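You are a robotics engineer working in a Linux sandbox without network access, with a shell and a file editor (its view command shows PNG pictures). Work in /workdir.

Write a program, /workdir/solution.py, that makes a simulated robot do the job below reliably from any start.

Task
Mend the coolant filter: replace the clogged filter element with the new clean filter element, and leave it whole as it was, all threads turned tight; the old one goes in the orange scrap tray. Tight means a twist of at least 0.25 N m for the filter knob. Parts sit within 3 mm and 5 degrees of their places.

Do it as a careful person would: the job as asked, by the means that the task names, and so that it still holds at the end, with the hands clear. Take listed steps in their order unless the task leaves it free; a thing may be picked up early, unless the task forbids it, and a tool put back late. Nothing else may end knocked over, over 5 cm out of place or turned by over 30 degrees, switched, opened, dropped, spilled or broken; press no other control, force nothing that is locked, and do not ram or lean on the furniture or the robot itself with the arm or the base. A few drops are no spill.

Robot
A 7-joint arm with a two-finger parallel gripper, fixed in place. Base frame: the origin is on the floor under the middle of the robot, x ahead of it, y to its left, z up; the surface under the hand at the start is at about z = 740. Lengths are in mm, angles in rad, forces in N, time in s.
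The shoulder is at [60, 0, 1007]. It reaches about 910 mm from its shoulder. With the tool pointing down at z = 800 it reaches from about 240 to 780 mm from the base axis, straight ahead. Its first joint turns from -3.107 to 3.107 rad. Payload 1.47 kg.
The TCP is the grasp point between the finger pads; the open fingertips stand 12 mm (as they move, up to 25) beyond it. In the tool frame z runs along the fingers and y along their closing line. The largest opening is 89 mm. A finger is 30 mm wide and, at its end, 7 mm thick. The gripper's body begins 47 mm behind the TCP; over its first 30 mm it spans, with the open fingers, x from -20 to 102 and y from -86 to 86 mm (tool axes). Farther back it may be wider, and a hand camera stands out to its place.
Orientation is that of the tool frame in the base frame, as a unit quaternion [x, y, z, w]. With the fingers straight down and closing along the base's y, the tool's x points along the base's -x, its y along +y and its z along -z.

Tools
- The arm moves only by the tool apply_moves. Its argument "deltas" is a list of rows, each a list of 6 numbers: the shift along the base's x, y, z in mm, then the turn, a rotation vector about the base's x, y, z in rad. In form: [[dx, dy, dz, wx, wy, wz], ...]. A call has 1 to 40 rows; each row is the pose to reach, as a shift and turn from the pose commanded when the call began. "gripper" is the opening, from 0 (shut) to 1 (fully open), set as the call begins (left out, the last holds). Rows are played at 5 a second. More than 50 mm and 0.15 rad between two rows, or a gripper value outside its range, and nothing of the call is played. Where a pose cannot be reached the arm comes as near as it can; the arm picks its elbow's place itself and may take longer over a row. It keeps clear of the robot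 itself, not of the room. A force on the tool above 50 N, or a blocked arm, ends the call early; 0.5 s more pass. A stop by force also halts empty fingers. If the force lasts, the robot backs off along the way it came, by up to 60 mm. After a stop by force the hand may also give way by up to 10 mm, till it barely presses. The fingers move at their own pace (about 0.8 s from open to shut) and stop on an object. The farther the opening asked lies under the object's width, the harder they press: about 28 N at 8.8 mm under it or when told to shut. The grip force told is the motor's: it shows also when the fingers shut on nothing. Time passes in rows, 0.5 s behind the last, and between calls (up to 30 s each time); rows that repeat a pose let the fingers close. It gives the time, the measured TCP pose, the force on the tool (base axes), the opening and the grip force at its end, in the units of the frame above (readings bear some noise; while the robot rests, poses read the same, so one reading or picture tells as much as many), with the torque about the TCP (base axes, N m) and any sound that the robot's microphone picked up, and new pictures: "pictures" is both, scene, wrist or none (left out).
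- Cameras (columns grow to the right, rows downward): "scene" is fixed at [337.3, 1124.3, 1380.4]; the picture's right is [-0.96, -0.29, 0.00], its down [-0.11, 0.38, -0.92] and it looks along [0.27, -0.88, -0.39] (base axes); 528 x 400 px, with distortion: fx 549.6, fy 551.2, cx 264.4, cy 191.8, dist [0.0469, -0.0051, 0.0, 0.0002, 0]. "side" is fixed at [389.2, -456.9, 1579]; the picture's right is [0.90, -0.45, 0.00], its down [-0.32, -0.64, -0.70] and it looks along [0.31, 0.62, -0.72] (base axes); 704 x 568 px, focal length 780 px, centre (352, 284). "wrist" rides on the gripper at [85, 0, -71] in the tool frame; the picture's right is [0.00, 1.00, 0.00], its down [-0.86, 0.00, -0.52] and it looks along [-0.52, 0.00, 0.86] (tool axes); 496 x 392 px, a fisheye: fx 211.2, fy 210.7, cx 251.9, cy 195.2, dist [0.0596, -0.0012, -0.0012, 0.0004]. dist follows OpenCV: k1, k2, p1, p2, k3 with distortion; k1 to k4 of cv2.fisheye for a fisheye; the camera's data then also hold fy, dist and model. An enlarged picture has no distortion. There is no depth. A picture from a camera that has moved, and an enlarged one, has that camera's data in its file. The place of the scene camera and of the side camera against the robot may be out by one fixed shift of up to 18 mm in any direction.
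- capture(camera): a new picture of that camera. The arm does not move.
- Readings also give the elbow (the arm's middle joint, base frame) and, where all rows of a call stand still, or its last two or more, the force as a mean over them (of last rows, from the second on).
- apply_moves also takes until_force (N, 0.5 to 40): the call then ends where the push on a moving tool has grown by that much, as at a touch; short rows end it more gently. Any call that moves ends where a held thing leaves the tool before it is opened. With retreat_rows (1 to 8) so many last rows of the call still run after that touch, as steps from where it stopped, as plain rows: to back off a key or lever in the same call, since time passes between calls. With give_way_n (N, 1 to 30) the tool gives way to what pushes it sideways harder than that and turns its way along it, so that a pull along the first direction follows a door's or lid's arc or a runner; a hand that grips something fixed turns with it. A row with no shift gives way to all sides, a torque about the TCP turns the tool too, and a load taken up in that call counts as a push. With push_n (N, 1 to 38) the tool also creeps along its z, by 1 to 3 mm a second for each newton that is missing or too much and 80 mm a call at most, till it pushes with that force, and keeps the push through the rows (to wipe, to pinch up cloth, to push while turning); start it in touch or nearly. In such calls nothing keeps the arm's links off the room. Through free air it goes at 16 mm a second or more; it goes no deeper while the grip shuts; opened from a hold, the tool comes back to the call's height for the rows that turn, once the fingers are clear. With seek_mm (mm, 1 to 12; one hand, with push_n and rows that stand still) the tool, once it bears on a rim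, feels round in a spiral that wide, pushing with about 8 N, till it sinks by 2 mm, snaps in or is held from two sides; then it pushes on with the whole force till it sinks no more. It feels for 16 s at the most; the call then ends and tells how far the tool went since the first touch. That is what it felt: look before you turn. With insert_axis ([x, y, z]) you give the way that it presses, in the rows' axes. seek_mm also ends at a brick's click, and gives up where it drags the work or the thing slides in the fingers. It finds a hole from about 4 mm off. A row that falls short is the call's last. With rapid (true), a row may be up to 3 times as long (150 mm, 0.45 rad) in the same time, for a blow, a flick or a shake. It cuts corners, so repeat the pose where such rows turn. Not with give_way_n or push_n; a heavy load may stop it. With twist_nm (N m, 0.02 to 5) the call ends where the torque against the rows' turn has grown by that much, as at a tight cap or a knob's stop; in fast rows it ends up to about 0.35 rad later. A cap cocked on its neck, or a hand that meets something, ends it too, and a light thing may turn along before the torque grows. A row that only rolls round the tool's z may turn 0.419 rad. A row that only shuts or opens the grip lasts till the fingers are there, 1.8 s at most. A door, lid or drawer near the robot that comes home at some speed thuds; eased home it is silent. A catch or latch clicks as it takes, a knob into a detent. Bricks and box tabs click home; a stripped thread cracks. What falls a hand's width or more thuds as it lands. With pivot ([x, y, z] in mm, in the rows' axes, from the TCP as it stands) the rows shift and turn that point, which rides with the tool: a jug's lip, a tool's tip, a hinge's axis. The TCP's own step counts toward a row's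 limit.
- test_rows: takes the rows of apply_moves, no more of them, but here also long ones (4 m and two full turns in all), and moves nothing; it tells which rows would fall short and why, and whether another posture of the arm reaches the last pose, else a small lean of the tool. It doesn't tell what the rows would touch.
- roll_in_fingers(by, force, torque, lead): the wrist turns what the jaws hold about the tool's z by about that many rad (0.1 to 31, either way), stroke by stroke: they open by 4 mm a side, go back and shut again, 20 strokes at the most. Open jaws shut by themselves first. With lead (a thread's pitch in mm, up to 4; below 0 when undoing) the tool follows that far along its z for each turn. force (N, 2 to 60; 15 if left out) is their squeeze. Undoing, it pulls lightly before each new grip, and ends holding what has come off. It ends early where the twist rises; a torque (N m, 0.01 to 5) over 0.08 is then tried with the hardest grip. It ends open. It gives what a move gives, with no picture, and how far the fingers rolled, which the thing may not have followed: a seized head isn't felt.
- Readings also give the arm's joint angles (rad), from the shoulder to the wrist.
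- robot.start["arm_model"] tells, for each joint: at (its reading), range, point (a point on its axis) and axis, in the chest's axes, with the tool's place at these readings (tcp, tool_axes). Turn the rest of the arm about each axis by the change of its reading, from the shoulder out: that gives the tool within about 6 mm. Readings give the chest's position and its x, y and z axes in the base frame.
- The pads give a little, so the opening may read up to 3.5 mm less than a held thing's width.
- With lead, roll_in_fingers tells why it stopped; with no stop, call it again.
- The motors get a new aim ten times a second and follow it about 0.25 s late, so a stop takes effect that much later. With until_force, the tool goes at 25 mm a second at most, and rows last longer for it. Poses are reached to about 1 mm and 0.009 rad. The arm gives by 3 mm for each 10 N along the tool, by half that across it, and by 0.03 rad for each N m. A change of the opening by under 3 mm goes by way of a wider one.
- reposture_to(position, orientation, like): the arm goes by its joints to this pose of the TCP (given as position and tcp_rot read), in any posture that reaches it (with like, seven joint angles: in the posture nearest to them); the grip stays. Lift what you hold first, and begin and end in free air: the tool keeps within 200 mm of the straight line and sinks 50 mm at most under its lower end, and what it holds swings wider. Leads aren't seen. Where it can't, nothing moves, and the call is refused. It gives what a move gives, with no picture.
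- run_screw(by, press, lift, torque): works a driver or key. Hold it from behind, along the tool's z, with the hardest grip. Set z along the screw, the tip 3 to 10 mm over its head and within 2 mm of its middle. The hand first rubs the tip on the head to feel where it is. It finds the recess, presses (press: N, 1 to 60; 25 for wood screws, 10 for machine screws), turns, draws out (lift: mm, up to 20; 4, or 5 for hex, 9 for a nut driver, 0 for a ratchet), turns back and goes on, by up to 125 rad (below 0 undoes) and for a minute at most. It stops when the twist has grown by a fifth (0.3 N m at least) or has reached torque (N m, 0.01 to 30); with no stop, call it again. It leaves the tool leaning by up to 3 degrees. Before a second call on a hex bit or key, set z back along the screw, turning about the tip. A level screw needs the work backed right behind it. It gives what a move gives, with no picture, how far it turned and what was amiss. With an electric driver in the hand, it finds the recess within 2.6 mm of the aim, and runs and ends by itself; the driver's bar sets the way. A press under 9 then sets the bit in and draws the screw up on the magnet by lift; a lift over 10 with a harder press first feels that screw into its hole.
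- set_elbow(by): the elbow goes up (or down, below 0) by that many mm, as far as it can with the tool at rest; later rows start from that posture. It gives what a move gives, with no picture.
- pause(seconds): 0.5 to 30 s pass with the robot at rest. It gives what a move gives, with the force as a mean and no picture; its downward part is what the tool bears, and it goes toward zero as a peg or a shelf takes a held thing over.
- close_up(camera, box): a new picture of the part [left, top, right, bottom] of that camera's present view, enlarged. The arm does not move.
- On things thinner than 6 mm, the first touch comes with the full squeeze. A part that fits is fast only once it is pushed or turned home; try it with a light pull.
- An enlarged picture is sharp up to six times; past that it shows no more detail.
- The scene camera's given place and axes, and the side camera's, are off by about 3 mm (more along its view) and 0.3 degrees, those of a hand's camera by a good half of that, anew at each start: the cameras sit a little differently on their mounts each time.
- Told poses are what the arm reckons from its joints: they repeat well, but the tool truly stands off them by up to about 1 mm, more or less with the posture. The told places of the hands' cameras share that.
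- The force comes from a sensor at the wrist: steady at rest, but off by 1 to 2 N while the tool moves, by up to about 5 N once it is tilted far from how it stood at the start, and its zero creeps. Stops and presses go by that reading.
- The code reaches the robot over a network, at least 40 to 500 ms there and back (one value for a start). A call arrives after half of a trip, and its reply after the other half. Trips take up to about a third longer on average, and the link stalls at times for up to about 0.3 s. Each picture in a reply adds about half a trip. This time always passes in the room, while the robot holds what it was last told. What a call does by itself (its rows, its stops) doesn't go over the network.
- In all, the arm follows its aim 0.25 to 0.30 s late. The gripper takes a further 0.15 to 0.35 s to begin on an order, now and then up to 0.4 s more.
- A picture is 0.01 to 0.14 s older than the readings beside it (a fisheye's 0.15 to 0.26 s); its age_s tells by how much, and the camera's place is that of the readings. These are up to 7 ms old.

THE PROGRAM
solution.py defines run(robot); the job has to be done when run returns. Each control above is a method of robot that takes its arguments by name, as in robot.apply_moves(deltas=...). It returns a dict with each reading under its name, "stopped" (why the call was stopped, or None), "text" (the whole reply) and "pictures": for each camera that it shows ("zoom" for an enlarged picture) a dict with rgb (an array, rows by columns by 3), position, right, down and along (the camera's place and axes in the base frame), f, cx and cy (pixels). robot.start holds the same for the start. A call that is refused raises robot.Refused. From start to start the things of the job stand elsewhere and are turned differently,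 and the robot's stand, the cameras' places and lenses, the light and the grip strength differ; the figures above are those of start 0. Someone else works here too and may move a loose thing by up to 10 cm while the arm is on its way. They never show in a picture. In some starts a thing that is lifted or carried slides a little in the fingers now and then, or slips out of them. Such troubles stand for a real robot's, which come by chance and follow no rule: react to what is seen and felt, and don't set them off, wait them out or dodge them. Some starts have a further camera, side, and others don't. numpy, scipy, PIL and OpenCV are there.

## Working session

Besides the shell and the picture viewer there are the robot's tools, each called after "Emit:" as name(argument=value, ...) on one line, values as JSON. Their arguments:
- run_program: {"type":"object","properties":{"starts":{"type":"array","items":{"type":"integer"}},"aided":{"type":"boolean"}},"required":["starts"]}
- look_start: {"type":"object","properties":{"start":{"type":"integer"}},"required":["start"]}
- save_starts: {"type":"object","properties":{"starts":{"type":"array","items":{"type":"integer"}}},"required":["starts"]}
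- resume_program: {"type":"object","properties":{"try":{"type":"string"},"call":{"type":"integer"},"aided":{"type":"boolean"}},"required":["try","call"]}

Start 0 reads:
time: 0.0
position: [394.5, -242.1, 1087.4]
tcp_rot: [0.0, 1.0, 0.001, 0.001]
force: [0.0, 0.0, 0.0]
moment: [0.0, 0.0, 0.0]
width: 88.9
grasp_force: 0.2
joint angles: [-0.7, -0.222, 0.063, 1.93, 0.016, 1.433, 2.501]
elbow: [52.1, 10.9, 1304.1]
chest position: [-0.1, 0.0, 1007.1]
chest axes: [[1.0, 0.0, 0.0], [0.0, 1.0, 0.0], [0.0, 0.0, 1.0]]
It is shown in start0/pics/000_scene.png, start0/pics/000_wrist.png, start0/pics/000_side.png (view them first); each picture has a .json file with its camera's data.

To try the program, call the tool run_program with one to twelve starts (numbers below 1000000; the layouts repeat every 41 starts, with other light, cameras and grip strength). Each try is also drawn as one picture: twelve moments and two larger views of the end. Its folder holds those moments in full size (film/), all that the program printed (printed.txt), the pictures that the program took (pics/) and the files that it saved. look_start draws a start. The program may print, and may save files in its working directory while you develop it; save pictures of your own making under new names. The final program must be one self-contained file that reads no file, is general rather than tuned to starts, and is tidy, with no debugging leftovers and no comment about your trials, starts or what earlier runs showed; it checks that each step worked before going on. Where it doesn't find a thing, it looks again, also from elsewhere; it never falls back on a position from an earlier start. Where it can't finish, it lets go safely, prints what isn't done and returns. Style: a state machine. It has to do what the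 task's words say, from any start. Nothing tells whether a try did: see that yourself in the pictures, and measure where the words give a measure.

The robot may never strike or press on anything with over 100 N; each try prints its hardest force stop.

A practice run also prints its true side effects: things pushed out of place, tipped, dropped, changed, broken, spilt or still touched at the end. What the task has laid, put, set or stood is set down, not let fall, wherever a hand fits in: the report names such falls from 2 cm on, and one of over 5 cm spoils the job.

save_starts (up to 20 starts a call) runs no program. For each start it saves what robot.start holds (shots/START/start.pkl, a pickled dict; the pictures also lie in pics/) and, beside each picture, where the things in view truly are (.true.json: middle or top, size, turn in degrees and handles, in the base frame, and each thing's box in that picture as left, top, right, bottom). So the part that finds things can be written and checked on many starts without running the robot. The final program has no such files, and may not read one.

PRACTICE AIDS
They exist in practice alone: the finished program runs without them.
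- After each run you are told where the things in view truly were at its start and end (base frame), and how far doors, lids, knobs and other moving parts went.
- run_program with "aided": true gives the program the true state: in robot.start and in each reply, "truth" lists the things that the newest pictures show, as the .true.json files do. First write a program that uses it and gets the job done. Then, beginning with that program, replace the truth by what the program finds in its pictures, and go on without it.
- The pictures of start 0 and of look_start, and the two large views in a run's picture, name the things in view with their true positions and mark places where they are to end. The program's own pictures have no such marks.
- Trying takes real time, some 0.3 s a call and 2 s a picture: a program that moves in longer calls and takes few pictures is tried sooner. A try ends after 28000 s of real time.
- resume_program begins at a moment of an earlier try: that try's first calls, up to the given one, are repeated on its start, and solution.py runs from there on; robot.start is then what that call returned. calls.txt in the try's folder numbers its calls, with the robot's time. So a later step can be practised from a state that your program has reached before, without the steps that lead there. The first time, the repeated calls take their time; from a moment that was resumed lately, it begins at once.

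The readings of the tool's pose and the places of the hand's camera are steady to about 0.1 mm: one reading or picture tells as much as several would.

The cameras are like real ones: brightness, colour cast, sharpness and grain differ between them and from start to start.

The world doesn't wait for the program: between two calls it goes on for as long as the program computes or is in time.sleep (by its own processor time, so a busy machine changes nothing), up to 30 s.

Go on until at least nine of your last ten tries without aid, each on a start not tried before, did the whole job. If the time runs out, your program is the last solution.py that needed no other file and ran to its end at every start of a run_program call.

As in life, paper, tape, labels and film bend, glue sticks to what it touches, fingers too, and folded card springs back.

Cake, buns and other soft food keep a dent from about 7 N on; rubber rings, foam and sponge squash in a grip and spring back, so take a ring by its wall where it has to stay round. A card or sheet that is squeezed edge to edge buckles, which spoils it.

```bash
cd /workdir; ls -laR . | head -50; cat start0/pics/*.json; python3 -c "import cv2,numpy,scipy;print(cv2.__version__,numpy.__version__,scipy.__version__)"; nproc; free -g
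```

```text
.:
total 16
drwxr-xr-x  4 agent agent 4096 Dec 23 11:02 .
drwxr-xr-x 22 root  root  4096 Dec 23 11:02 ..
drwxr-xr-x  2 agent agent 4096 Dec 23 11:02 pics
drwxr-xr-x  3 agent agent 4096 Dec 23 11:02 start0

./pics:
total 8
drwxr-xr-x 2 agent agent 4096 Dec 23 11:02 .
drwxr-xr-x 4 agent agent 4096 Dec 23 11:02 ..

./start0:
total 12
drwxr-xr-x 3 agent agent 4096 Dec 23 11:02 .
drwxr-xr-x 4 agent agent 4096 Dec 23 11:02 ..
drwxr-xr-x 2 agent agent 4096 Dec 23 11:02 pics

./start0/pics:
total 940
drwxr-xr-x 2 agent agent   4096 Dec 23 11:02 .
drwxr-xr-x 3 agent agent   4096 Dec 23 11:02 ..
-rw-r--r-- 1 agent agent    271 Jan  1  1970 000_scene.json
-rw-r--r-- 1 agent agent 249824 Jan  1  1970 000_scene.png
-rw-r--r-- 1 agent agent    197 Jan  1  1970 000_side.json
-rw-r--r-- 1 agent agent 484912 Jan  1  1970 000_side.png
-rw-r--r-- 1 agent agent    271 Jan  1  1970 000_wrist.json
-rw-r--r-- 1 agent agent 203796 Jan  1  1970 000_wrist.png
{"position": [337.3, 1124.3, 1380.4], "right": [-0.9568, -0.2907, 0.0], "down": [-0.114, 0.3753, -0.9199], "along": [0.2674, -0.8802, -0.3922], "f": 549.6, "cx": 264.4, "cy": 191.8, "fy": 551.2, "dist": [0.0469, -0.0051, 0.0, 0.0002, 0], "model": "radial", "age_s": 0.09}{"position": [389.2, -456.9, 1579.0], "right": [0.8951, -0.4459, 0.0], "down": [-0.3204, -0.6432, -0.6954], "along": [0.3101, 0.6225, -0.7186], "f": 780.3, "cx": 352.0, "cy": 284.0, "age_s": 0.068}{"position": [309.3, -241.8, 1157.4], "right": [-0.0012, 1.0, 0.0014], "down": [0.8546, 0.0002, 0.5192], "along": [0.5192, 0.0018, -0.8546], "f": 211.2, "cx": 251.9, "cy": 195.2, "fy": 210.7, "dist": [0.0596, -0.0012, -0.0012, 0.0004], "model": "fisheye", "age_s": 0.191}4.12.0 2.3.5 1.16.1
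2
               total        used        free      shared  buff/cache   available
Mem:               3           0           3           0           0           3
Swap:              0           0           0
```

View /workdir/start0/pics/000_scene.png

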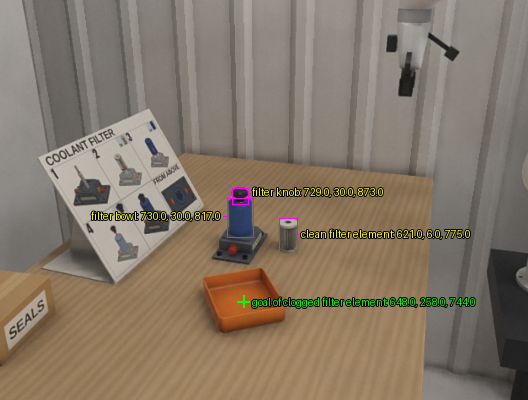

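View /workdir/start0/pics/000_wrist.png

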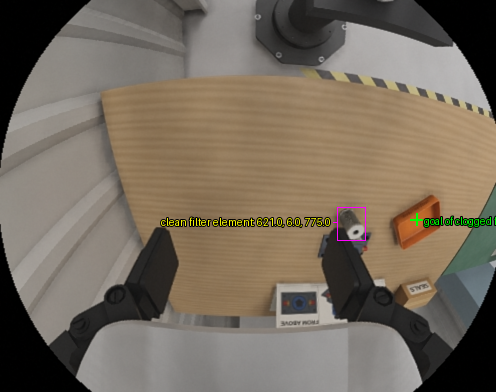

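View /workdir/start0/pics/000_side.png

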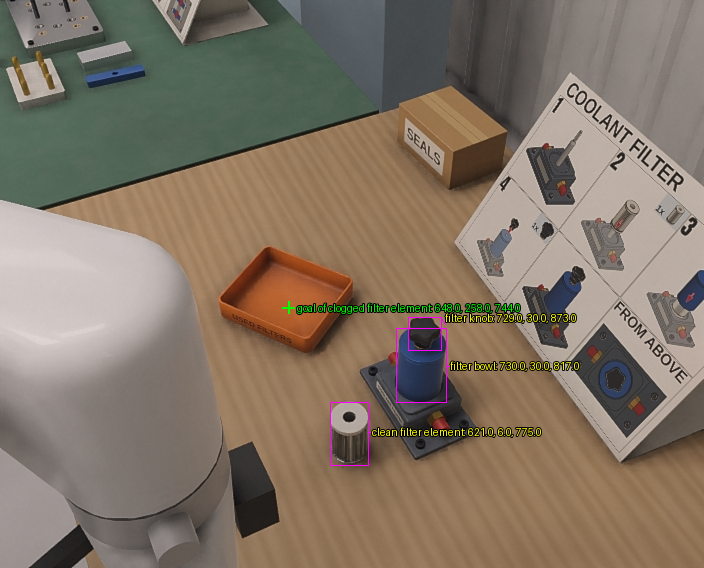

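Emit:
save_starts(starts=[0,1,2,3,4,5,6,7,8,9,10,11,12,13,14,15,16,17,18,19])

```text
shots/0: start.pkl, pics/000_scene.true.json, pics/000_wrist.true.json, pics/000_side.true.json
shots/1: start.pkl, pics/000_scene.true.json, pics/000_wrist.true.json, pics/000_side.true.json
shots/2: start.pkl, pics/000_scene.true.json, pics/000_wrist.true.json, pics/000_side.true.json
shots/3: start.pkl, pics/000_scene.true.json, pics/000_wrist.true.json, pics/000_side.true.json
shots/4: start.pkl, pics/000_scene.true.json, pics/000_wrist.true.json, pics/000_side.true.json
shots/5: start.pkl, pics/000_scene.true.json, pics/000_wrist.true.json, pics/000_side.true.json
shots/6: start.pkl, pics/000_scene.true.json, pics/000_wrist.true.json, pics/000_side.true.json
shots/7: start.pkl, pics/000_scene.true.json, pics/000_wrist.true.json, pics/000_side.true.json
shots/8: start.pkl, pics/000_scene.true.json, pics/000_wrist.true.json, pics/000_side.true.json
shots/9: start.pkl, pics/000_scene.true.json, pics/000_wrist.true.json, pics/000_side.true.json
shots/10: start.pkl, pics/000_scene.true.json, pics/000_wrist.true.json, pics/000_side.true.json
shots/11: start.pkl, pics/000_scene.true.json, pics/000_wrist.true.json, pics/000_side.true.json
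shots/12: start.pkl, pics/000_scene.true.json, pics/000_wrist.true.json, pics/000_side.true.json
shots/13: start.pkl, pics/000_scene.true.json, pics/000_wrist.true.json, pics/000_side.true.json
shots/14: start.pkl, pics/000_scene.true.json, pics/000_wrist.true.json, pics/000_side.true.json
shots/15: start.pkl, pics/000_scene.true.json, pics/000_wrist.true.json, pics/000_side.true.json
shots/16: start.pkl, pics/000_scene.true.json, pics/000_wrist.true.json, pics/000_side.true.json
shots/17: start.pkl, pics/000_scene.true.json, pics/000_wrist.true.json, pics/000_side.true.json
shots/18: start.pkl, pics/000_scene.true.json, pics/000_wrist.true.json, pics/000_side.true.json
shots/19: start.pkl, pics/000_scene.true.json, pics/000_wrist.true.json, pics/000_side.true.json
```

```bash
cd /workdir; ls -R shots/0 shots/1; for f in shots/0/pics/*.true.json; do echo $f; cat $f; echo; done; python3 -c "
import pickle
s=pickle.load(open('shots/0/start.pkl','rb'))
for k,v in s.items():
    if k=='pictures':
        for c,p in v.items():
            print(c,{a:(b if a!='rgb' else b.shape) for a,b in p.items()})
    else: print(k,repr(v))
"
```

```text
shots/0:
pics
start.pkl

shots/0/pics:
000_scene.json
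000_scene.png
000_scene.true.json
000_side.json
000_side.png
000_side.true.json
000_wrist.json
000_wrist.png
000_wrist.true.json

shots/1:
pics
start.pkl

shots/1/pics:
000_scene.json
000_scene.png
000_scene.true.json
000_side.json
000_side.png
000_side.true.json
000_wrist.json
000_wrist.png
000_wrist.true.json
shots/0/pics/000_scene.true.json
{"time_s": 0.0, "things": [{"name": "clean filter element", "centre": [621.0, 6.0, 775.0], "size": [44.0, 44.0, 70.0], "yaw": 100.0, "tilt": 0, "foot_top_z": [740.0, 810.0], "box": [279, 218, 297, 253]}, {"name": "filter bowl", "centre": [730.0, 30.0, 817.0], "size": [56.0, 56.0, 82.0], "yaw": -90.0, "tilt": 0, "foot_top_z": [776.0, 858.0], "box": [227, 198, 253, 237]}, {"name": "filter knob", "centre": [729.0, 30.0, 873.0], "size": [37.0, 36.0, 30.0], "yaw": -90.0, "tilt": 0, "foot_top_z": [858.0, 888.0], "box": [232, 188, 248, 204]}, {"name": "orange scrap tray", "top": [648.0, 258.0, 744.0], "size": [140.0, 120.0], "yaw": -55.0}]}
shots/0/pics/000_side.true.json
{"time_s": 0.0, "things": [{"name": "clean filter element", "centre": [621.0, 6.0, 775.0], "size": [44.0, 44.0, 70.0], "yaw": 100.0, "tilt": 0, "foot_top_z": [740.0, 810.0], "box": [330, 402, 368, 465]}, {"name": "filter bowl", "centre": [730.0, 30.0, 817.0], "size": [56.0, 56.0, 82.0], "yaw": -90.0, "tilt": 0, "foot_top_z": [776.0, 858.0], "box": [396, 328, 446, 402]}, {"name": "filter knob", "centre": [729.0, 30.0, 873.0], "size": [37.0, 36.0, 30.0], "yaw": -90.0, "tilt": 0, "foot_top_z": [858.0, 888.0], "box": [408, 317, 441, 350]}, {"name": "orange scrap tray", "top": [648.0, 258.0, 744.0], "size": [140.0, 120.0], "yaw": -55.0}]}
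shots/0/pics/000_wrist.true.json
{"time_s": 0.0, "things": [{"name": "clean filter element", "centre": [621.0, 6.0, 775.0], "size": [44.0, 44.0, 70.0], "yaw": 100.0, "tilt": 0, "foot_top_z": [740.0, 810.0], "box": [337, 207, 365, 240]}, {"name": "filter bowl", "centre": [730.0, 30.0, 817.0], "size": [56.0, 56.0, 82.0], "yaw": -90.0, "tilt": 0, "foot_top_z": [776.0, 858.0]}, {"name": "filter knob", "centre": [729.0, 30.0, 873.0], "size": [37.0, 36.0, 30.0], "yaw": -90.0, "tilt": 0, "foot_top_z": [858.0, 888.0]}, {"name": "orange scrap tray", "top": [648.0, 258.0, 744.0], "size": [140.0, 120.0], "yaw": -55.0}]}
stopped None
text 'time: 0.0\nposition: [394.5, -242.1, 1087.4]\ntcp_rot: [0.0, 1.0, 0.001, 0.001]\nforce: [0.0, 0.0, 0.0]\nmoment: [0.0, 0.0, 0.0]\nwidth: 88.9\ngrasp_force: 0.2\njoint angles: [-0.7, -0.222, 0.063, 1.93, 0.016, 1.433, 2.501]\nelbow: [52.1, 10.9, 1304.1]\nchest position: [-0.1, 0.0, 1007.1]\nchest axes: [[1.0, 0.0, 0.0], [0.0, 1.0, 0.0], [0.0, 0.0, 1.0]]'
time 0.0
position [394.5, -242.1, 1087.4]
tcp_rot [0.0, 1.0, 0.001, 0.001]
force [0.0, 0.0, 0.0]
moment [0.0, 0.0, 0.0]
width 88.9
grasp_force 0.2
joint angles [-0.7, -0.222, 0.063, 1.93, 0.016, 1.433, 2.501]
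elbow [52.1, 10.9, 1304.1]
chest position [-0.1, 0.0, 1007.1]
chest axes [[1.0, 0.0, 0.0], [0.0, 1.0, 0.0], [0.0, 0.0, 1.0]]
scene {'position': array([ 337.3, 1124.3, 1380.4]), 'right': array([-0.9568, -0.2907,  0.    ]), 'down': array([-0.114 ,  0.3753, -0.9199]), 'along': array([ 0.2674, -0.8802, -0.3922]), 'f': 549.6, 'cx': 264.4, 'cy': 191.8, 'fy': 551.2, 'dist': array([ 0.0469, -0.0051,  0.    ,  0.0002,  0.    ]), 'model': 'radial', 'age_s': 0.09, 'rgb': (400, 528, 3)}
wrist {'position': array([ 309.3, -241.8, 1157.4]), 'right': array([-0.0012,  1.    ,  0.0014]), 'down': array([8.546e-01, 2.000e-04, 5.192e-01]), 'along': array([ 0.5192,  0.0018, -0.8546]), 'f': 211.2, 'cx': 251.9, 'cy': 195.2, 'fy': 210.7, 'dist': array([ 0.0596, -0.0012, -0.0012,  0.0004]), 'model': 'fisheye', 'age_s': 0.191, 'rgb': (392, 496, 3)}
side {'position': array([ 389.2, -456.9, 1579. ]), 'right': array([ 0.8951, -0.4459,  0.    ]), 'down': array([-0.3204, -0.6432, -0.6954]), 'along': array([ 0.3101,  0.6225, -0.7186]), 'f': 780.3, 'cx': 352.0, 'cy': 284.0, 'age_s': 0.068, 'rgb': (568, 704, 3)}
arm_model {'at': [-0.6997, -0.22201, 0.06301, 1.93016, 0.01553, 1.43257, 2.50106], 'range': [[-3.05433, 3.05433], [-2.02458, 2.05949], [-3.05433, 3.05433], [-0.05236, 3.15905], [-3.05433, 3.05433], [-1.65806, 3.10669], [-3.05433, 3.05433]], 'point': [[60.0, 0.0, 0.0], [60.0, 0.0, 0.0], [10.6, 41.5, 285.8], [51.9, 11.2, 297.3], [333.2, -196.9, 327.1], [333.2, -196.9, 327.1], [394.3, -242.2, 230.1]], 'axis': [[0.0, 0.0, 1.0], [0.6439, 0.7651, 0.0], [-0.1684, 0.1418, 0.9755], [0.5956, 0.8032, -0.0139], [0.7945, -0.5916, -0.1373], [0.5974, 0.802, 0.0016], [0.0013, 0.001, -1.0]], 'slides': [False, False, False, False, False, False, False], 'tcp': [394.5, -242.1, 80.3], 'tool_axes': [[-1.0, -0.0003, -0.0013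], [-0.0003, 1.0, 0.001], [0.0013, 0.001, -1.0]]}
```

```bash
cd /workdir; cat > summ.py <<'E'
import pickle,json,glob,sys
import numpy as np
from PIL import Image
ids=sorted(int(p.split('/')[1]) for p in glob.glob('shots/*'))
for i in ids:
    s=pickle.load(open(f'shots/{i}/start.pkl','rb'))
    th={}
    for f in glob.glob(f'shots/{i}/pics/*.true.json'):
        for t in json.load(open(f))['things']: th[t['name']]=t
    print(i,list(s['pictures']),s['position'],s['tcp_rot'],s['chest position'],s['arm_model']['point'][0], np.round(s['pictures']['scene']['position']))
    for n,t in th.items(): print('    ',n,t.get('centre',t.get('top')),t['size'],t['yaw'],t.get('foot_top_z'))
E
python3 summ.py
cat > mont.py <<'E'
import sys
from PIL import Image
def mont(files,out,cols,scale=1.0):
    ims=[Image.open(f).convert('RGB') for f in files]
    w=int(max(i.width for i in ims)*scale);h=int(max(i.height for i in ims)*scale)
    rows=(len(ims)+cols-1)//cols
    M=Image.new('RGB',(w*cols,h*rows))
    for k,i in enumerate(ims):
        M.paste(i.resize((int(i.width*scale),int(i.height*scale)),Image.LANCZOS),((k%cols)*w,(k//cols)*h))
    M.save(out)
if __name__=='__main__':
    mont(sys.argv[4:],sys.argv[1],int(sys.argv[2]),float(sys.argv[3]))
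E
mkdir -p v; python3 mont.py v/sc1.png 3 1 shots/{1,2,3,4,5,6,7,8,9}/pics/000_scene.png;python3 mont.py v/wr1.png 3 1 shots/{1,2,3,4,5,6,7,8,9}/pics/000_wrist.png
```

```text
0 ['scene', 'wrist', 'side'] [394.5, -242.1, 1087.4] [0.0, 1.0, 0.001, 0.001] [-0.1, 0.0, 1007.1] [60.0, 0.0, 0.0] [ 337. 1124. 1380.]
     clean filter element [621.0, 6.0, 775.0] [44.0, 44.0, 70.0] 100.0 [740.0, 810.0]
     filter bowl [730.0, 30.0, 817.0] [56.0, 56.0, 82.0] -90.0 [776.0, 858.0]
     filter knob [729.0, 30.0, 873.0] [37.0, 36.0, 30.0] -90.0 [858.0, 888.0]
     orange scrap tray [648.0, 258.0, 744.0] [140.0, 120.0] -55.0 None
1 ['scene', 'wrist', 'side'] [447.6, -115.0, 1087.5] [0.001, 1.0, 0.0, 0.0] [-0.1, 0.0, 1006.9] [60.0, 0.0, 0.0] [ 121.  875. 1086.]
     clean filter element [591.0, 26.0, 775.0] [44.0, 44.0, 70.0] 129.0 [740.0, 810.0]
     filter bowl [730.0, 130.0, 817.0] [56.0, 56.0, 82.0] -90.0 [776.0, 858.0]
     filter knob [729.0, 130.0, 873.0] [37.0, 36.0, 30.0] -90.0 [858.0, 888.0]
     orange scrap tray [629.0, 367.0, 744.0] [140.0, 120.0] -58.0 None
2 ['scene', 'wrist', 'side'] [413.0, 292.2, 1078.4] [0.0, 1.0, 0.0, 0.0] [-0.1, 0.1, 1006.8] [60.0, 0.0, 0.0] [ 338.  903. 1102.]
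     clean filter element [444.0, -83.0, 775.0] [44.0, 44.0, 70.0] -170.0 [740.0, 810.0]
     filter bowl [680.0, -20.0, 817.0] [56.0, 56.0, 82.0] -90.0 [776.0, 858.0]
     filter knob [679.0, -20.0, 873.0] [37.0, 36.0, 30.0] -90.0 [858.0, 888.0]
     orange scrap tray [565.0, 181.0, 744.0] [140.0, 120.0] -99.0 None
     scrap tray [565.0, 181.0, 757.0] [150.0, 130.0, 35.0] -99.0 [740.0, 775.0]
3 ['scene', 'wrist', 'side'] [428.5, -18.1, 1103.6] [0.0, 1.0, 0.0, 0.0] [0.2, 0.0, 1007.2] [60.0, 0.0, 0.0] [  22.  743. 1188.]
     clean filter element [703.0, 88.0, 775.0] [44.0, 44.0, 70.0] 47.0 [740.0, 810.0]
     filter bowl [630.0, 30.0, 817.0] [56.0, 56.0, 82.0] -90.0 [776.0, 858.0]
     filter knob [629.0, 30.0, 873.0] [37.0, 36.0, 30.0] -90.0 [858.0, 888.0]
     orange scrap tray [511.0, 286.0, 744.0] [140.0, 120.0] -80.0 None
4 ['scene', 'wrist', 'side'] [391.8, 9.4, 1083.6] [0.0, 1.0, 0.0, 0.0] [0.2, 0.2, 1007.1] [60.0, 0.0, 0.0] [ 271.  773. 1168.]
     clean filter element [750.0, -208.0, 775.0] [44.0, 44.0, 70.0] 173.0 [740.0, 810.0]
     filter bowl [730.0, 30.0, 817.0] [56.0, 56.0, 82.0] -90.0 [776.0, 858.0]
     filter knob [729.0, 30.0, 873.0] [37.0, 36.0, 30.0] -90.0 [858.0, 888.0]
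     orange scrap tray [595.0, 271.0, 744.0] [140.0, 120.0] -126.0 None
5 ['scene', 'wrist', 'side'] [385.1, 370.1, 1090.6] [0.0, 1.0, 0.0, 0.0] [-0.1, -0.2, 1007.0] [60.0, 0.0, 0.0] [ 333.  949. 1260.]
     clean filter element [489.0, 82.0, 775.0] [44.0, 44.0, 70.0] -140.0 [740.0, 810.0]
     filter bowl [630.0, 80.0, 817.0] [56.0, 56.0, 82.0] -90.0 [776.0, 858.0]
     filter knob [629.0, 80.0, 873.0] [37.0, 36.0, 30.0] -90.0 [858.0, 888.0]
     orange scrap tray [645.0, 328.0, 744.0] [140.0, 120.0] -103.0 None
     scrap tray [645.0, 328.0, 757.0] [150.0, 130.0, 35.0] -103.0 [740.0, 775.0]
6 ['scene', 'wrist', 'side'] [341.5, 312.6, 1130.0] [0.0, 1.0, 0.001, 0.0] [0.1, -0.0, 1006.9] [60.0, 0.0, 0.0] [  84.  841. 1135.]
     clean filter element [692.0, -54.0, 775.0] [44.0, 44.0, 70.0] 111.0 [740.0, 810.0]
     filter bowl [630.0, 130.0, 817.0] [56.0, 56.0, 82.0] -90.0 [776.0, 858.0]
     filter knob [629.0, 130.0, 873.0] [37.0, 36.0, 30.0] -90.0 [858.0, 888.0]
     orange scrap tray [586.0, 370.0, 744.0] [140.0, 120.0] -116.0 None
7 ['scene', 'wrist', 'side'] [475.6, 242.9, 1147.4] [0.0, 1.0, 0.0, 0.0] [-0.0, -0.1, 1007.0] [60.0, 0.0, 0.0] [-196.  654. 1169.]
     clean filter element [460.0, 59.0, 775.0] [44.0, 44.0, 70.0] -159.0 [740.0, 810.0]
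     filter bowl [630.0, 130.0, 817.0] [56.0, 56.0, 82.0] -90.0 [776.0, 858.0]
     filter knob [629.0, 130.0, 873.0] [37.0, 36.0, 30.0] -90.0 [858.0, 888.0]
     orange scrap tray [614.0, 378.0, 744.0] [140.0, 120.0] -80.0 None
     scrap tray [614.0, 378.0, 757.0] [150.0, 130.0, 35.0] -80.0 [740.0, 775.0]
8 ['scene', 'wrist', 'side'] [456.4, -202.8, 1098.2] [0.0, 1.0, 0.0, 0.0] [-0.1, -0.1, 1007.1] [60.0, 0.0, 0.0] [ 213. 1090. 1235.]
     clean filter element [644.0, -111.0, 775.0] [44.0, 44.0, 70.0] 95.0 [740.0, 810.0]
     filter bowl [730.0, -20.0, 817.0] [56.0, 56.0, 82.0] -90.0 [776.0, 858.0]
     filter knob [729.0, -20.0, 873.0] [37.0, 36.0, 30.0] -90.0 [858.0, 888.0]
     orange scrap tray [607.0, 224.0, 744.0] [140.0, 120.0] -85.0 None
9 ['scene', 'wrist', 'side'] [349.1, 303.6, 1165.1] [0.001, 1.0, 0.0, 0.0] [0.1, -0.0, 1007.0] [60.0, 0.0, 0.0] [ -67.  985. 1363.]
     clean filter element [704.0, -123.0, 775.0] [44.0, 44.0, 70.0] -150.0 [740.0, 810.0]
     filter bowl [680.0, 130.0, 817.0] [56.0, 56.0, 82.0] -90.0 [776.0, 858.0]
     filter knob [679.0, 130.0, 873.0] [37.0, 36.0, 30.0] -90.0 [858.0, 888.0]
     orange scrap tray [564.0, 311.0, 744.0] [140.0, 120.0] -118.0 None
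10 ['scene', 'wrist', 'side'] [386.4, 67.8, 1161.5] [0.0, 1.0, 0.0, 0.0] [-0.1, -0.0, 1007.0] [60.0, 0.0, 0.0] [ 391.  949. 1116.]
     clean filter element [583.0, -34.0, 775.0] [44.0, 44.0, 70.0] -152.0 [740.0, 810.0]
     filter bowl [630.0, 130.0, 817.0] [56.0, 56.0, 82.0] -90.0 [776.0, 858.0]
     filter knob [629.0, 130.0, 873.0] [37.0, 36.0, 30.0] -90.0 [858.0, 888.0]
     orange scrap tray [487.0, 233.0, 744.0] [140.0, 120.0] -125.0 None
11 ['scene', 'wrist', 'side'] [325.3, 413.9, 1131.5] [0.0, 1.0, 0.0, 0.0] [0.1, -0.2, 1007.0] [60.0, 0.0, 0.0] [  57.  783. 1208.]
     clean filter element [644.0, -45.0, 775.0] [44.0, 44.0, 70.0] -89.0 [740.0, 810.0]
     filter bowl [630.0, 130.0, 817.0] [56.0, 56.0, 82.0] -90.0 [776.0, 858.0]
     filter knob [629.0, 130.0, 873.0] [37.0, 36.0, 30.0] -90.0 [858.0, 888.0]
     orange scrap tray [515.0, 335.0, 744.0] [140.0, 120.0] -115.0 None
     scrap tray [515.0, 335.0, 757.0] [150.0, 130.0, 35.0] -115.0 [740.0, 775.0]
12 ['scene', 'wrist', 'side'] [382.0, 86.1, 1117.1] [0.0, 1.0, 0.0, 0.0] [0.1, 0.0, 1007.1] [60.0, 0.0, 0.0] [-161.  901. 1183.]
     clean filter element [607.0, 30.0, 775.0] [44.0, 44.0, 70.0] -4.0 [740.0, 810.0]
     filter bowl [730.0, 30.0, 817.0] [56.0, 56.0, 82.0] -90.0 [776.0, 858.0]
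     filter knob [729.0, 30.0, 873.0] [37.0, 36.0, 30.0] -90.0 [858.0, 888.0]
     orange scrap tray [626.0, 197.0, 744.0] [140.0, 120.0] -122.0 None
13 ['scene', 'wrist', 'side'] [428.0, -176.0, 1082.7] [0.0, 1.0, -0.001, 0.0] [-0.0, 0.2, 1007.0] [60.0, 0.0, 0.0] [-670. 1010. 1527.]
     clean filter element [439.0, -93.0, 775.0] [44.0, 44.0, 70.0] 28.0 [740.0, 810.0]
     filter bowl [630.0, 80.0, 817.0] [56.0, 56.0, 82.0] -90.0 [776.0, 858.0]
     filter knob [629.0, 80.0, 873.0] [37.0, 36.0, 30.0] -90.0 [858.0, 888.0]
     orange scrap tray [562.0, 290.0, 744.0] [140.0, 120.0] -55.0 None
14 ['scene', 'wrist', 'side'] [426.0, -252.2, 1079.4] [0.0, 1.0, 0.0, 0.0] [-0.0, -0.1, 1007.1] [60.0, 0.0, 0.0] [ -13.  667. 1192.]
     clean filter element [646.0, -67.0, 775.0] [44.0, 44.0, 70.0] -127.0 [740.0, 810.0]
     filter bowl [680.0, 80.0, 817.0] [56.0, 56.0, 82.0] -90.0 [776.0, 858.0]
     filter knob [679.0, 80.0, 873.0] [37.0, 36.0, 30.0] -90.0 [858.0, 888.0]
     orange scrap tray [621.0, 339.0, 744.0] [140.0, 120.0] -95.0 None
15 ['scene', 'wrist', 'side'] [277.8, 422.5, 1129.8] [0.0, 1.0, 0.0, 0.0] [-0.1, 0.0, 1007.0] [60.0, 0.0, 0.0] [ 511.  919. 1294.]
     clean filter element [566.0, -49.0, 775.0] [44.0, 44.0, 70.0] 84.0 [740.0, 810.0]
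     filter bowl [630.0, 130.0, 817.0] [56.0, 56.0, 82.0] -90.0 [776.0, 858.0]
     filter knob [629.0, 130.0, 873.0] [37.0, 36.0, 30.0] -90.0 [858.0, 888.0]
     orange scrap tray [456.0, 244.0, 744.0] [140.0, 120.0] -102.0 None
16 ['scene', 'wrist', 'side'] [365.2, 39.7, 1124.1] [-0.001, 1.0, 0.002, 0.0] [0.1, -0.0, 1007.1] [60.0, 0.0, 0.0] [ 128.  708. 1252.]
     clean filter element [814.0, -49.0, 775.0] [44.0, 44.0, 70.0] -139.0 [740.0, 810.0]
     filter bowl [680.0, -20.0, 817.0] [56.0, 56.0, 82.0] -90.0 [776.0, 858.0]
     filter knob [679.0, -20.0, 873.0] [37.0, 36.0, 30.0] -90.0 [858.0, 888.0]
     orange scrap tray [556.0, 201.0, 744.0] [140.0, 120.0] -128.0 None
17 ['scene', 'wrist', 'side'] [372.6, -53.3, 1094.0] [-0.001, 1.0, -0.001, 0.001] [-0.1, -0.0, 1007.1] [60.0, 0.0, 0.0] [ 179.  856. 1089.]
     clean filter element [557.0, 164.0, 775.0] [44.0, 44.0, 70.0] 71.0 [740.0, 810.0]
     filter bowl [680.0, 80.0, 817.0] [56.0, 56.0, 82.0] -90.0 [776.0, 858.0]
     filter knob [679.0, 80.0, 873.0] [37.0, 36.0, 30.0] -90.0 [858.0, 888.0]
     orange scrap tray [666.0, 289.0, 744.0] [140.0, 120.0] -91.0 None
18 ['scene', 'wrist', 'side'] [422.3, -9.6, 1101.8] [0.0, 1.0, 0.0, 0.0] [0.2, 0.1, 1007.1] [60.0, 0.0, 0.0] [ -84.  632. 1124.]
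     clean filter element [485.0, -239.0, 775.0] [44.0, 44.0, 70.0] 54.0 [740.0, 810.0]
     filter bowl [630.0, -20.0, 817.0] [56.0, 56.0, 82.0] -90.0 [776.0, 858.0]
     filter knob [629.0, -20.0, 873.0] [37.0, 36.0, 30.0] -90.0 [858.0, 888.0]
     orange scrap tray [498.0, 225.0, 744.0] [140.0, 120.0] -107.0 None
     scrap tray [498.0, 225.0, 757.0] [150.0, 130.0, 35.0] -107.0 [740.0, 775.0]
19 ['scene', 'wrist', 'side'] [367.6, 247.8, 1084.3] [0.0, 1.0, 0.0, 0.0] [0.1, -0.0, 1007.0] [60.0, 0.0, 0.0] [ 517.  840. 1211.]
     clean filter element [680.0, -100.0, 775.0] [44.0, 44.0, 70.0] 162.0 [740.0, 810.0]
     filter bowl [730.0, 80.0, 817.0] [56.0, 56.0, 82.0] -90.0 [776.0, 858.0]
     filter knob [729.0, 80.0, 873.0] [37.0, 36.0, 30.0] -90.0 [858.0, 888.0]
     orange scrap tray [612.0, 258.0, 744.0] [140.0, 120.0] -69.0 None
     scrap tray [612.0, 258.0, 757.0] [150.0, 130.0, 35.0] -69.0 [740.0, 775.0]
```

View /workdir/v/sc1.png

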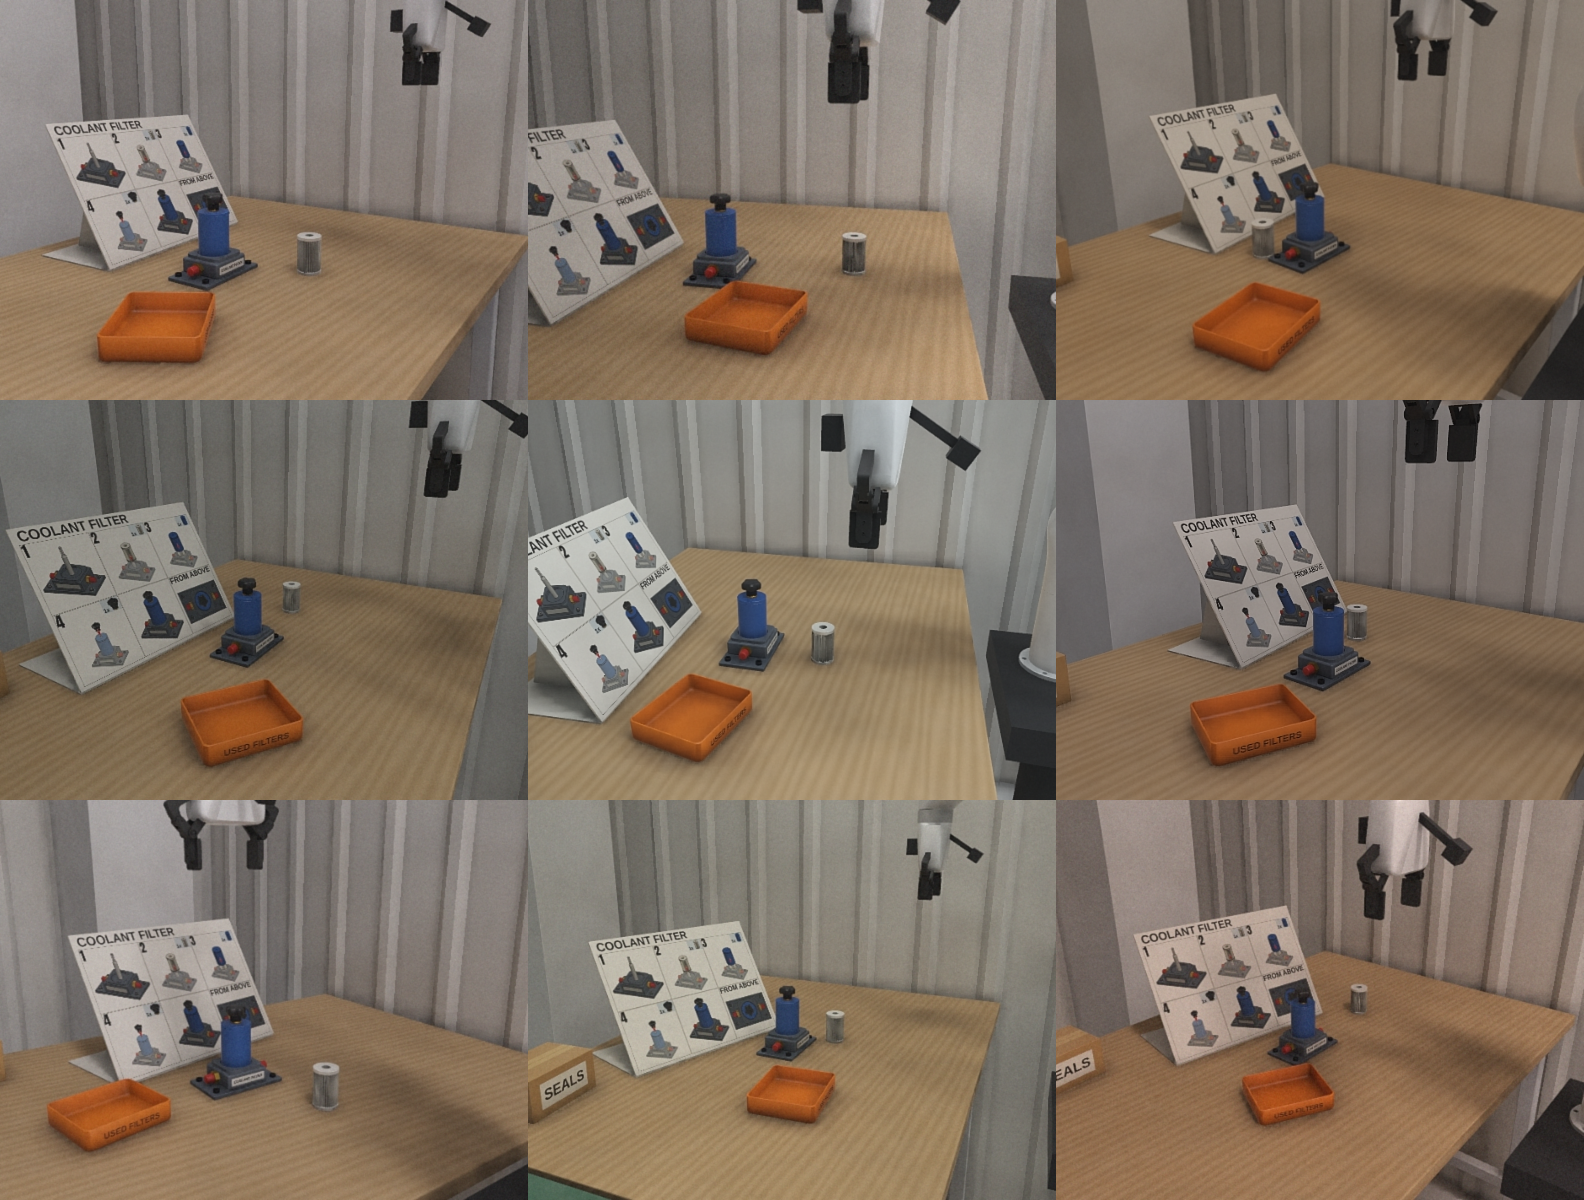

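View /workdir/v/wr1.png

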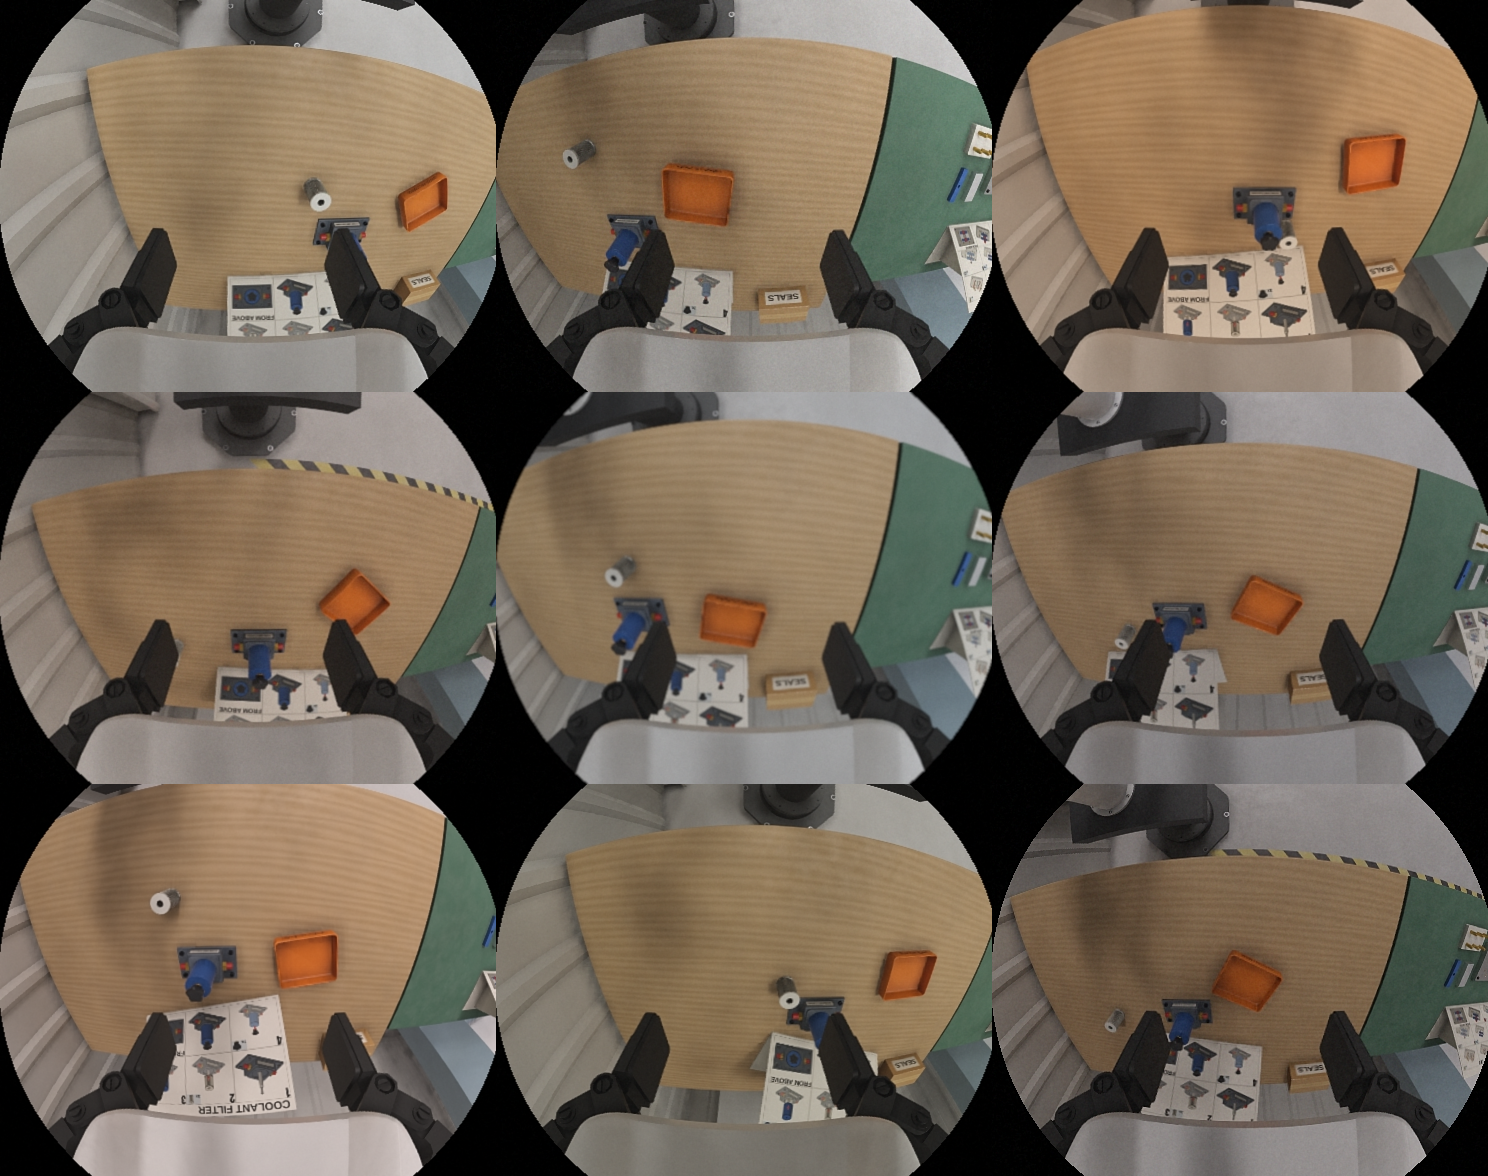

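```bash
cd /workdir; cat > solution.py <<'E'
import numpy as np, pickle
from scipy.spatial.transform import Rotation as Rot
def run(robot):
    s=robot.start
    print([m for m in dir(robot) if not m.startswith('_')])
    print(s.get('truth'))
    cur=np.array(s['position'])
    def go(p,**k):
        nonlocal cur
        d=np.array(p)-cur
        n=max(1,int(np.ceil(np.linalg.norm(d)/40)))
        r=robot.apply_moves(deltas=[list(d*(i+1)/n)+[0,0,0] for i in range(n)],**k)
        cur=np.array(p,float)
        print(r['text'])
        return r
    r=robot.close_up(camera='side',box=[450,60,704,460]); print(r['text']); print({k:(v if k!='rgb' else v.shape) for k,v in r['pictures']['zoom'].items()})
    r=robot.close_up(camera='scene',box=[30,100,210,290])
    r=robot.close_up(camera='scene',box=[200,180,310,270])
    r=go([680,20,1000],pictures='wrist')
    print({k:v for k,v in r.items() if k not in('pictures','text')})
    r=robot.close_up(camera='wrist',box=[170,130,330,290]); print(r['text']); print({k:(v if k!='rgb' else v.shape) for k,v in r['pictures']['zoom'].items()})
    r=go([730,30,930],pictures='wrist')
    r=robot.close_up(camera='wrist',box=[200,150,310,260]); print(r['text']); print({k:(v if k!='rgb' else v.shape) for k,v in r['pictures']['zoom'].items()})
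    r=robot.test_rows(deltas=[[0,0,50,0,0,0],[0,0,100,0,0,0],[30,0,100,0,0,0],[60,0,-130,0,0,0],[90,0,-130,0,0,0]]); print(r)
    r=robot.capture(camera='wrist'); print(r.keys(), r['text'])
E
```

```text
(no output)
```

Emit:
run_program(starts=[0], aided=true)

```text
start 0: the program ran to its end; ended at 5 s after 9 calls; force stops 0; side effects: none; picture: runs/002_start0/film.png
truly, at the start (base frame, mm): clean filter element middle [621.0, 6.0, 775.0], turned 100.0 degrees; filter bowl middle [730.0, 30.0, 817.0], turned -90.0 degrees; filter knob middle [729.0, 30.0, 873.0], turned -90.0 degrees; orange scrap tray top [648.0, 258.0, 744.0], turned -55.0 degrees
truly, at the end (base frame, mm): clean filter element middle [621.0, 6.0, 775.0], turned 100.0 degrees; filter bowl middle [730.0, 30.0, 817.0], turned -90.0 degrees; filter knob middle [729.0, 30.0, 873.0], turned -90.0 degrees; orange scrap tray top [648.0, 258.0, 744.0], turned -55.0 degrees; filter leaflet middle [1012.0, 45.0, 873.0], turned -94.0 degrees; scrap tray middle [648.0, 258.0, 757.0], turned -55.0 degrees
5.0], 'yaw': -94.0, 'tilt': 0, 'foot_top_z': [740.0, 1005.0]}]}
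2.80 times; it has an f, cx and cy of its own
{'position': array([ 595.2,   21.2, 1069.4]), 'right': array([-0.0019,  1.    ,  0.0013]), 'down': array([0.8554, 0.001 , 0.518 ]), 'along': array([ 0.5179,  0.0021, -0.8554]), 'f': 591.7, 'cx': 254.3, 'cy': 198.6, 'age_s': 0.194, 'rgb': (496, 496, 3)}
time: 4.8
position: [729.6, 30.1, 929.1]
tcp_rot: [0.0, 1.0, 0.001, 0.0]
force: [0.0, 0.5, -0.2]
moment: [-0.08, 0.0, -0.01]
width: 88.9
grasp_force: 0.0
joint angles: [0.241, 0.806, -0.361, 1.018, 0.265, 1.361, 3.068]
elbow: [303.1, 39.9, 1174.9]
joints allow a turn about the tool's z of: [0.0, -6.283]
chest position: [-0.0, 0.0, 1007.1]
chest axes: [[1.0, 0.0, 0.0], [0.0, 1.0, 0.0], [0.0, 0.0, 1.0]]
4.31 times; it has an f, cx and cy of its own
{'position': array([644.8,  30.3, 999.8]), 'right': array([-0.0014,  1.    ,  0.0019]), 'down': array([8.553e-01, 3.000e-04, 5.182e-01]), 'along': array([ 0.5182,  0.0024, -0.8553]), 'f': 909.5, 'cx': 233.2, 'cy': 202.0, 'age_s': 0.193, 'rgb': (496, 496, 3)}
{'stopped': None, 'text': 'would fall short: row 2, 3, 4, 5 (row 2: joint 7 at its end (1 is at the shoulder); short by 9.0 mm and 0.0 rad; no clear posture reaches the last pose from here; it does with the tool turned by [0.367, -0.367, 0.0] rad about the base axes)', 'would fall short': 'row 2, 3, 4, 5 (row 2: joint 7 at its end (1 is at the shoulder); short by 9.0 mm and 0.0 rad; no clear posture reaches the last pose from here; it does with the tool turned by [0.367, -0.367, 0.0] rad about the base axes)', 'truth': [{'name': 'clean filter element', 'centre': [621.0, 6.0, 775.0], 'size': [44.0, 44.0, 70.0], 'yaw': 100.0, 'tilt': 0, 'foot_top_z': [740.0, 810.0]}, {'name': 'filter bowl', 'centre': [730.0, 30.0, 817.0], 'size': [56.0, 56.0, 82.0], 'yaw': -90.0, 'tilt': 0, 'foot_top_z':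 [776.0, 858.0]}, {'name': 'filter knob', 'centre': [729.0, 30.0, 873.0], 'size': [37.0, 36.0, 30.0], 'yaw': -90.0, 'tilt': 0, 'foot_top_z': [858.0, 888.0]}, {'name': 'orange scrap tray', 'top': [648.0, 258.0, 744.0], 'size': [140.0, 120.0], 'yaw': -55.0}, {'name': 'filter leaflet', 'centre': [1012.0, 45.0, 873.0], 'size': [420.0, 193.0, 265.0], 'yaw': -94.0, 'tilt': 0, 'foot_top_z': [740.0, 1005.0]}, {'name': 'scrap tray', 'centre': [648.0, 258.0, 757.0], 'size': [150.0, 130.0, 35.0], 'yaw': -55.0, 'tilt': 0, 'foot_top_z': [740.0, 775.0]}], 'pictures': {}}
dict_keys(['stopped', 'text', 'taken', 'truth', 'pictures']) taken
```

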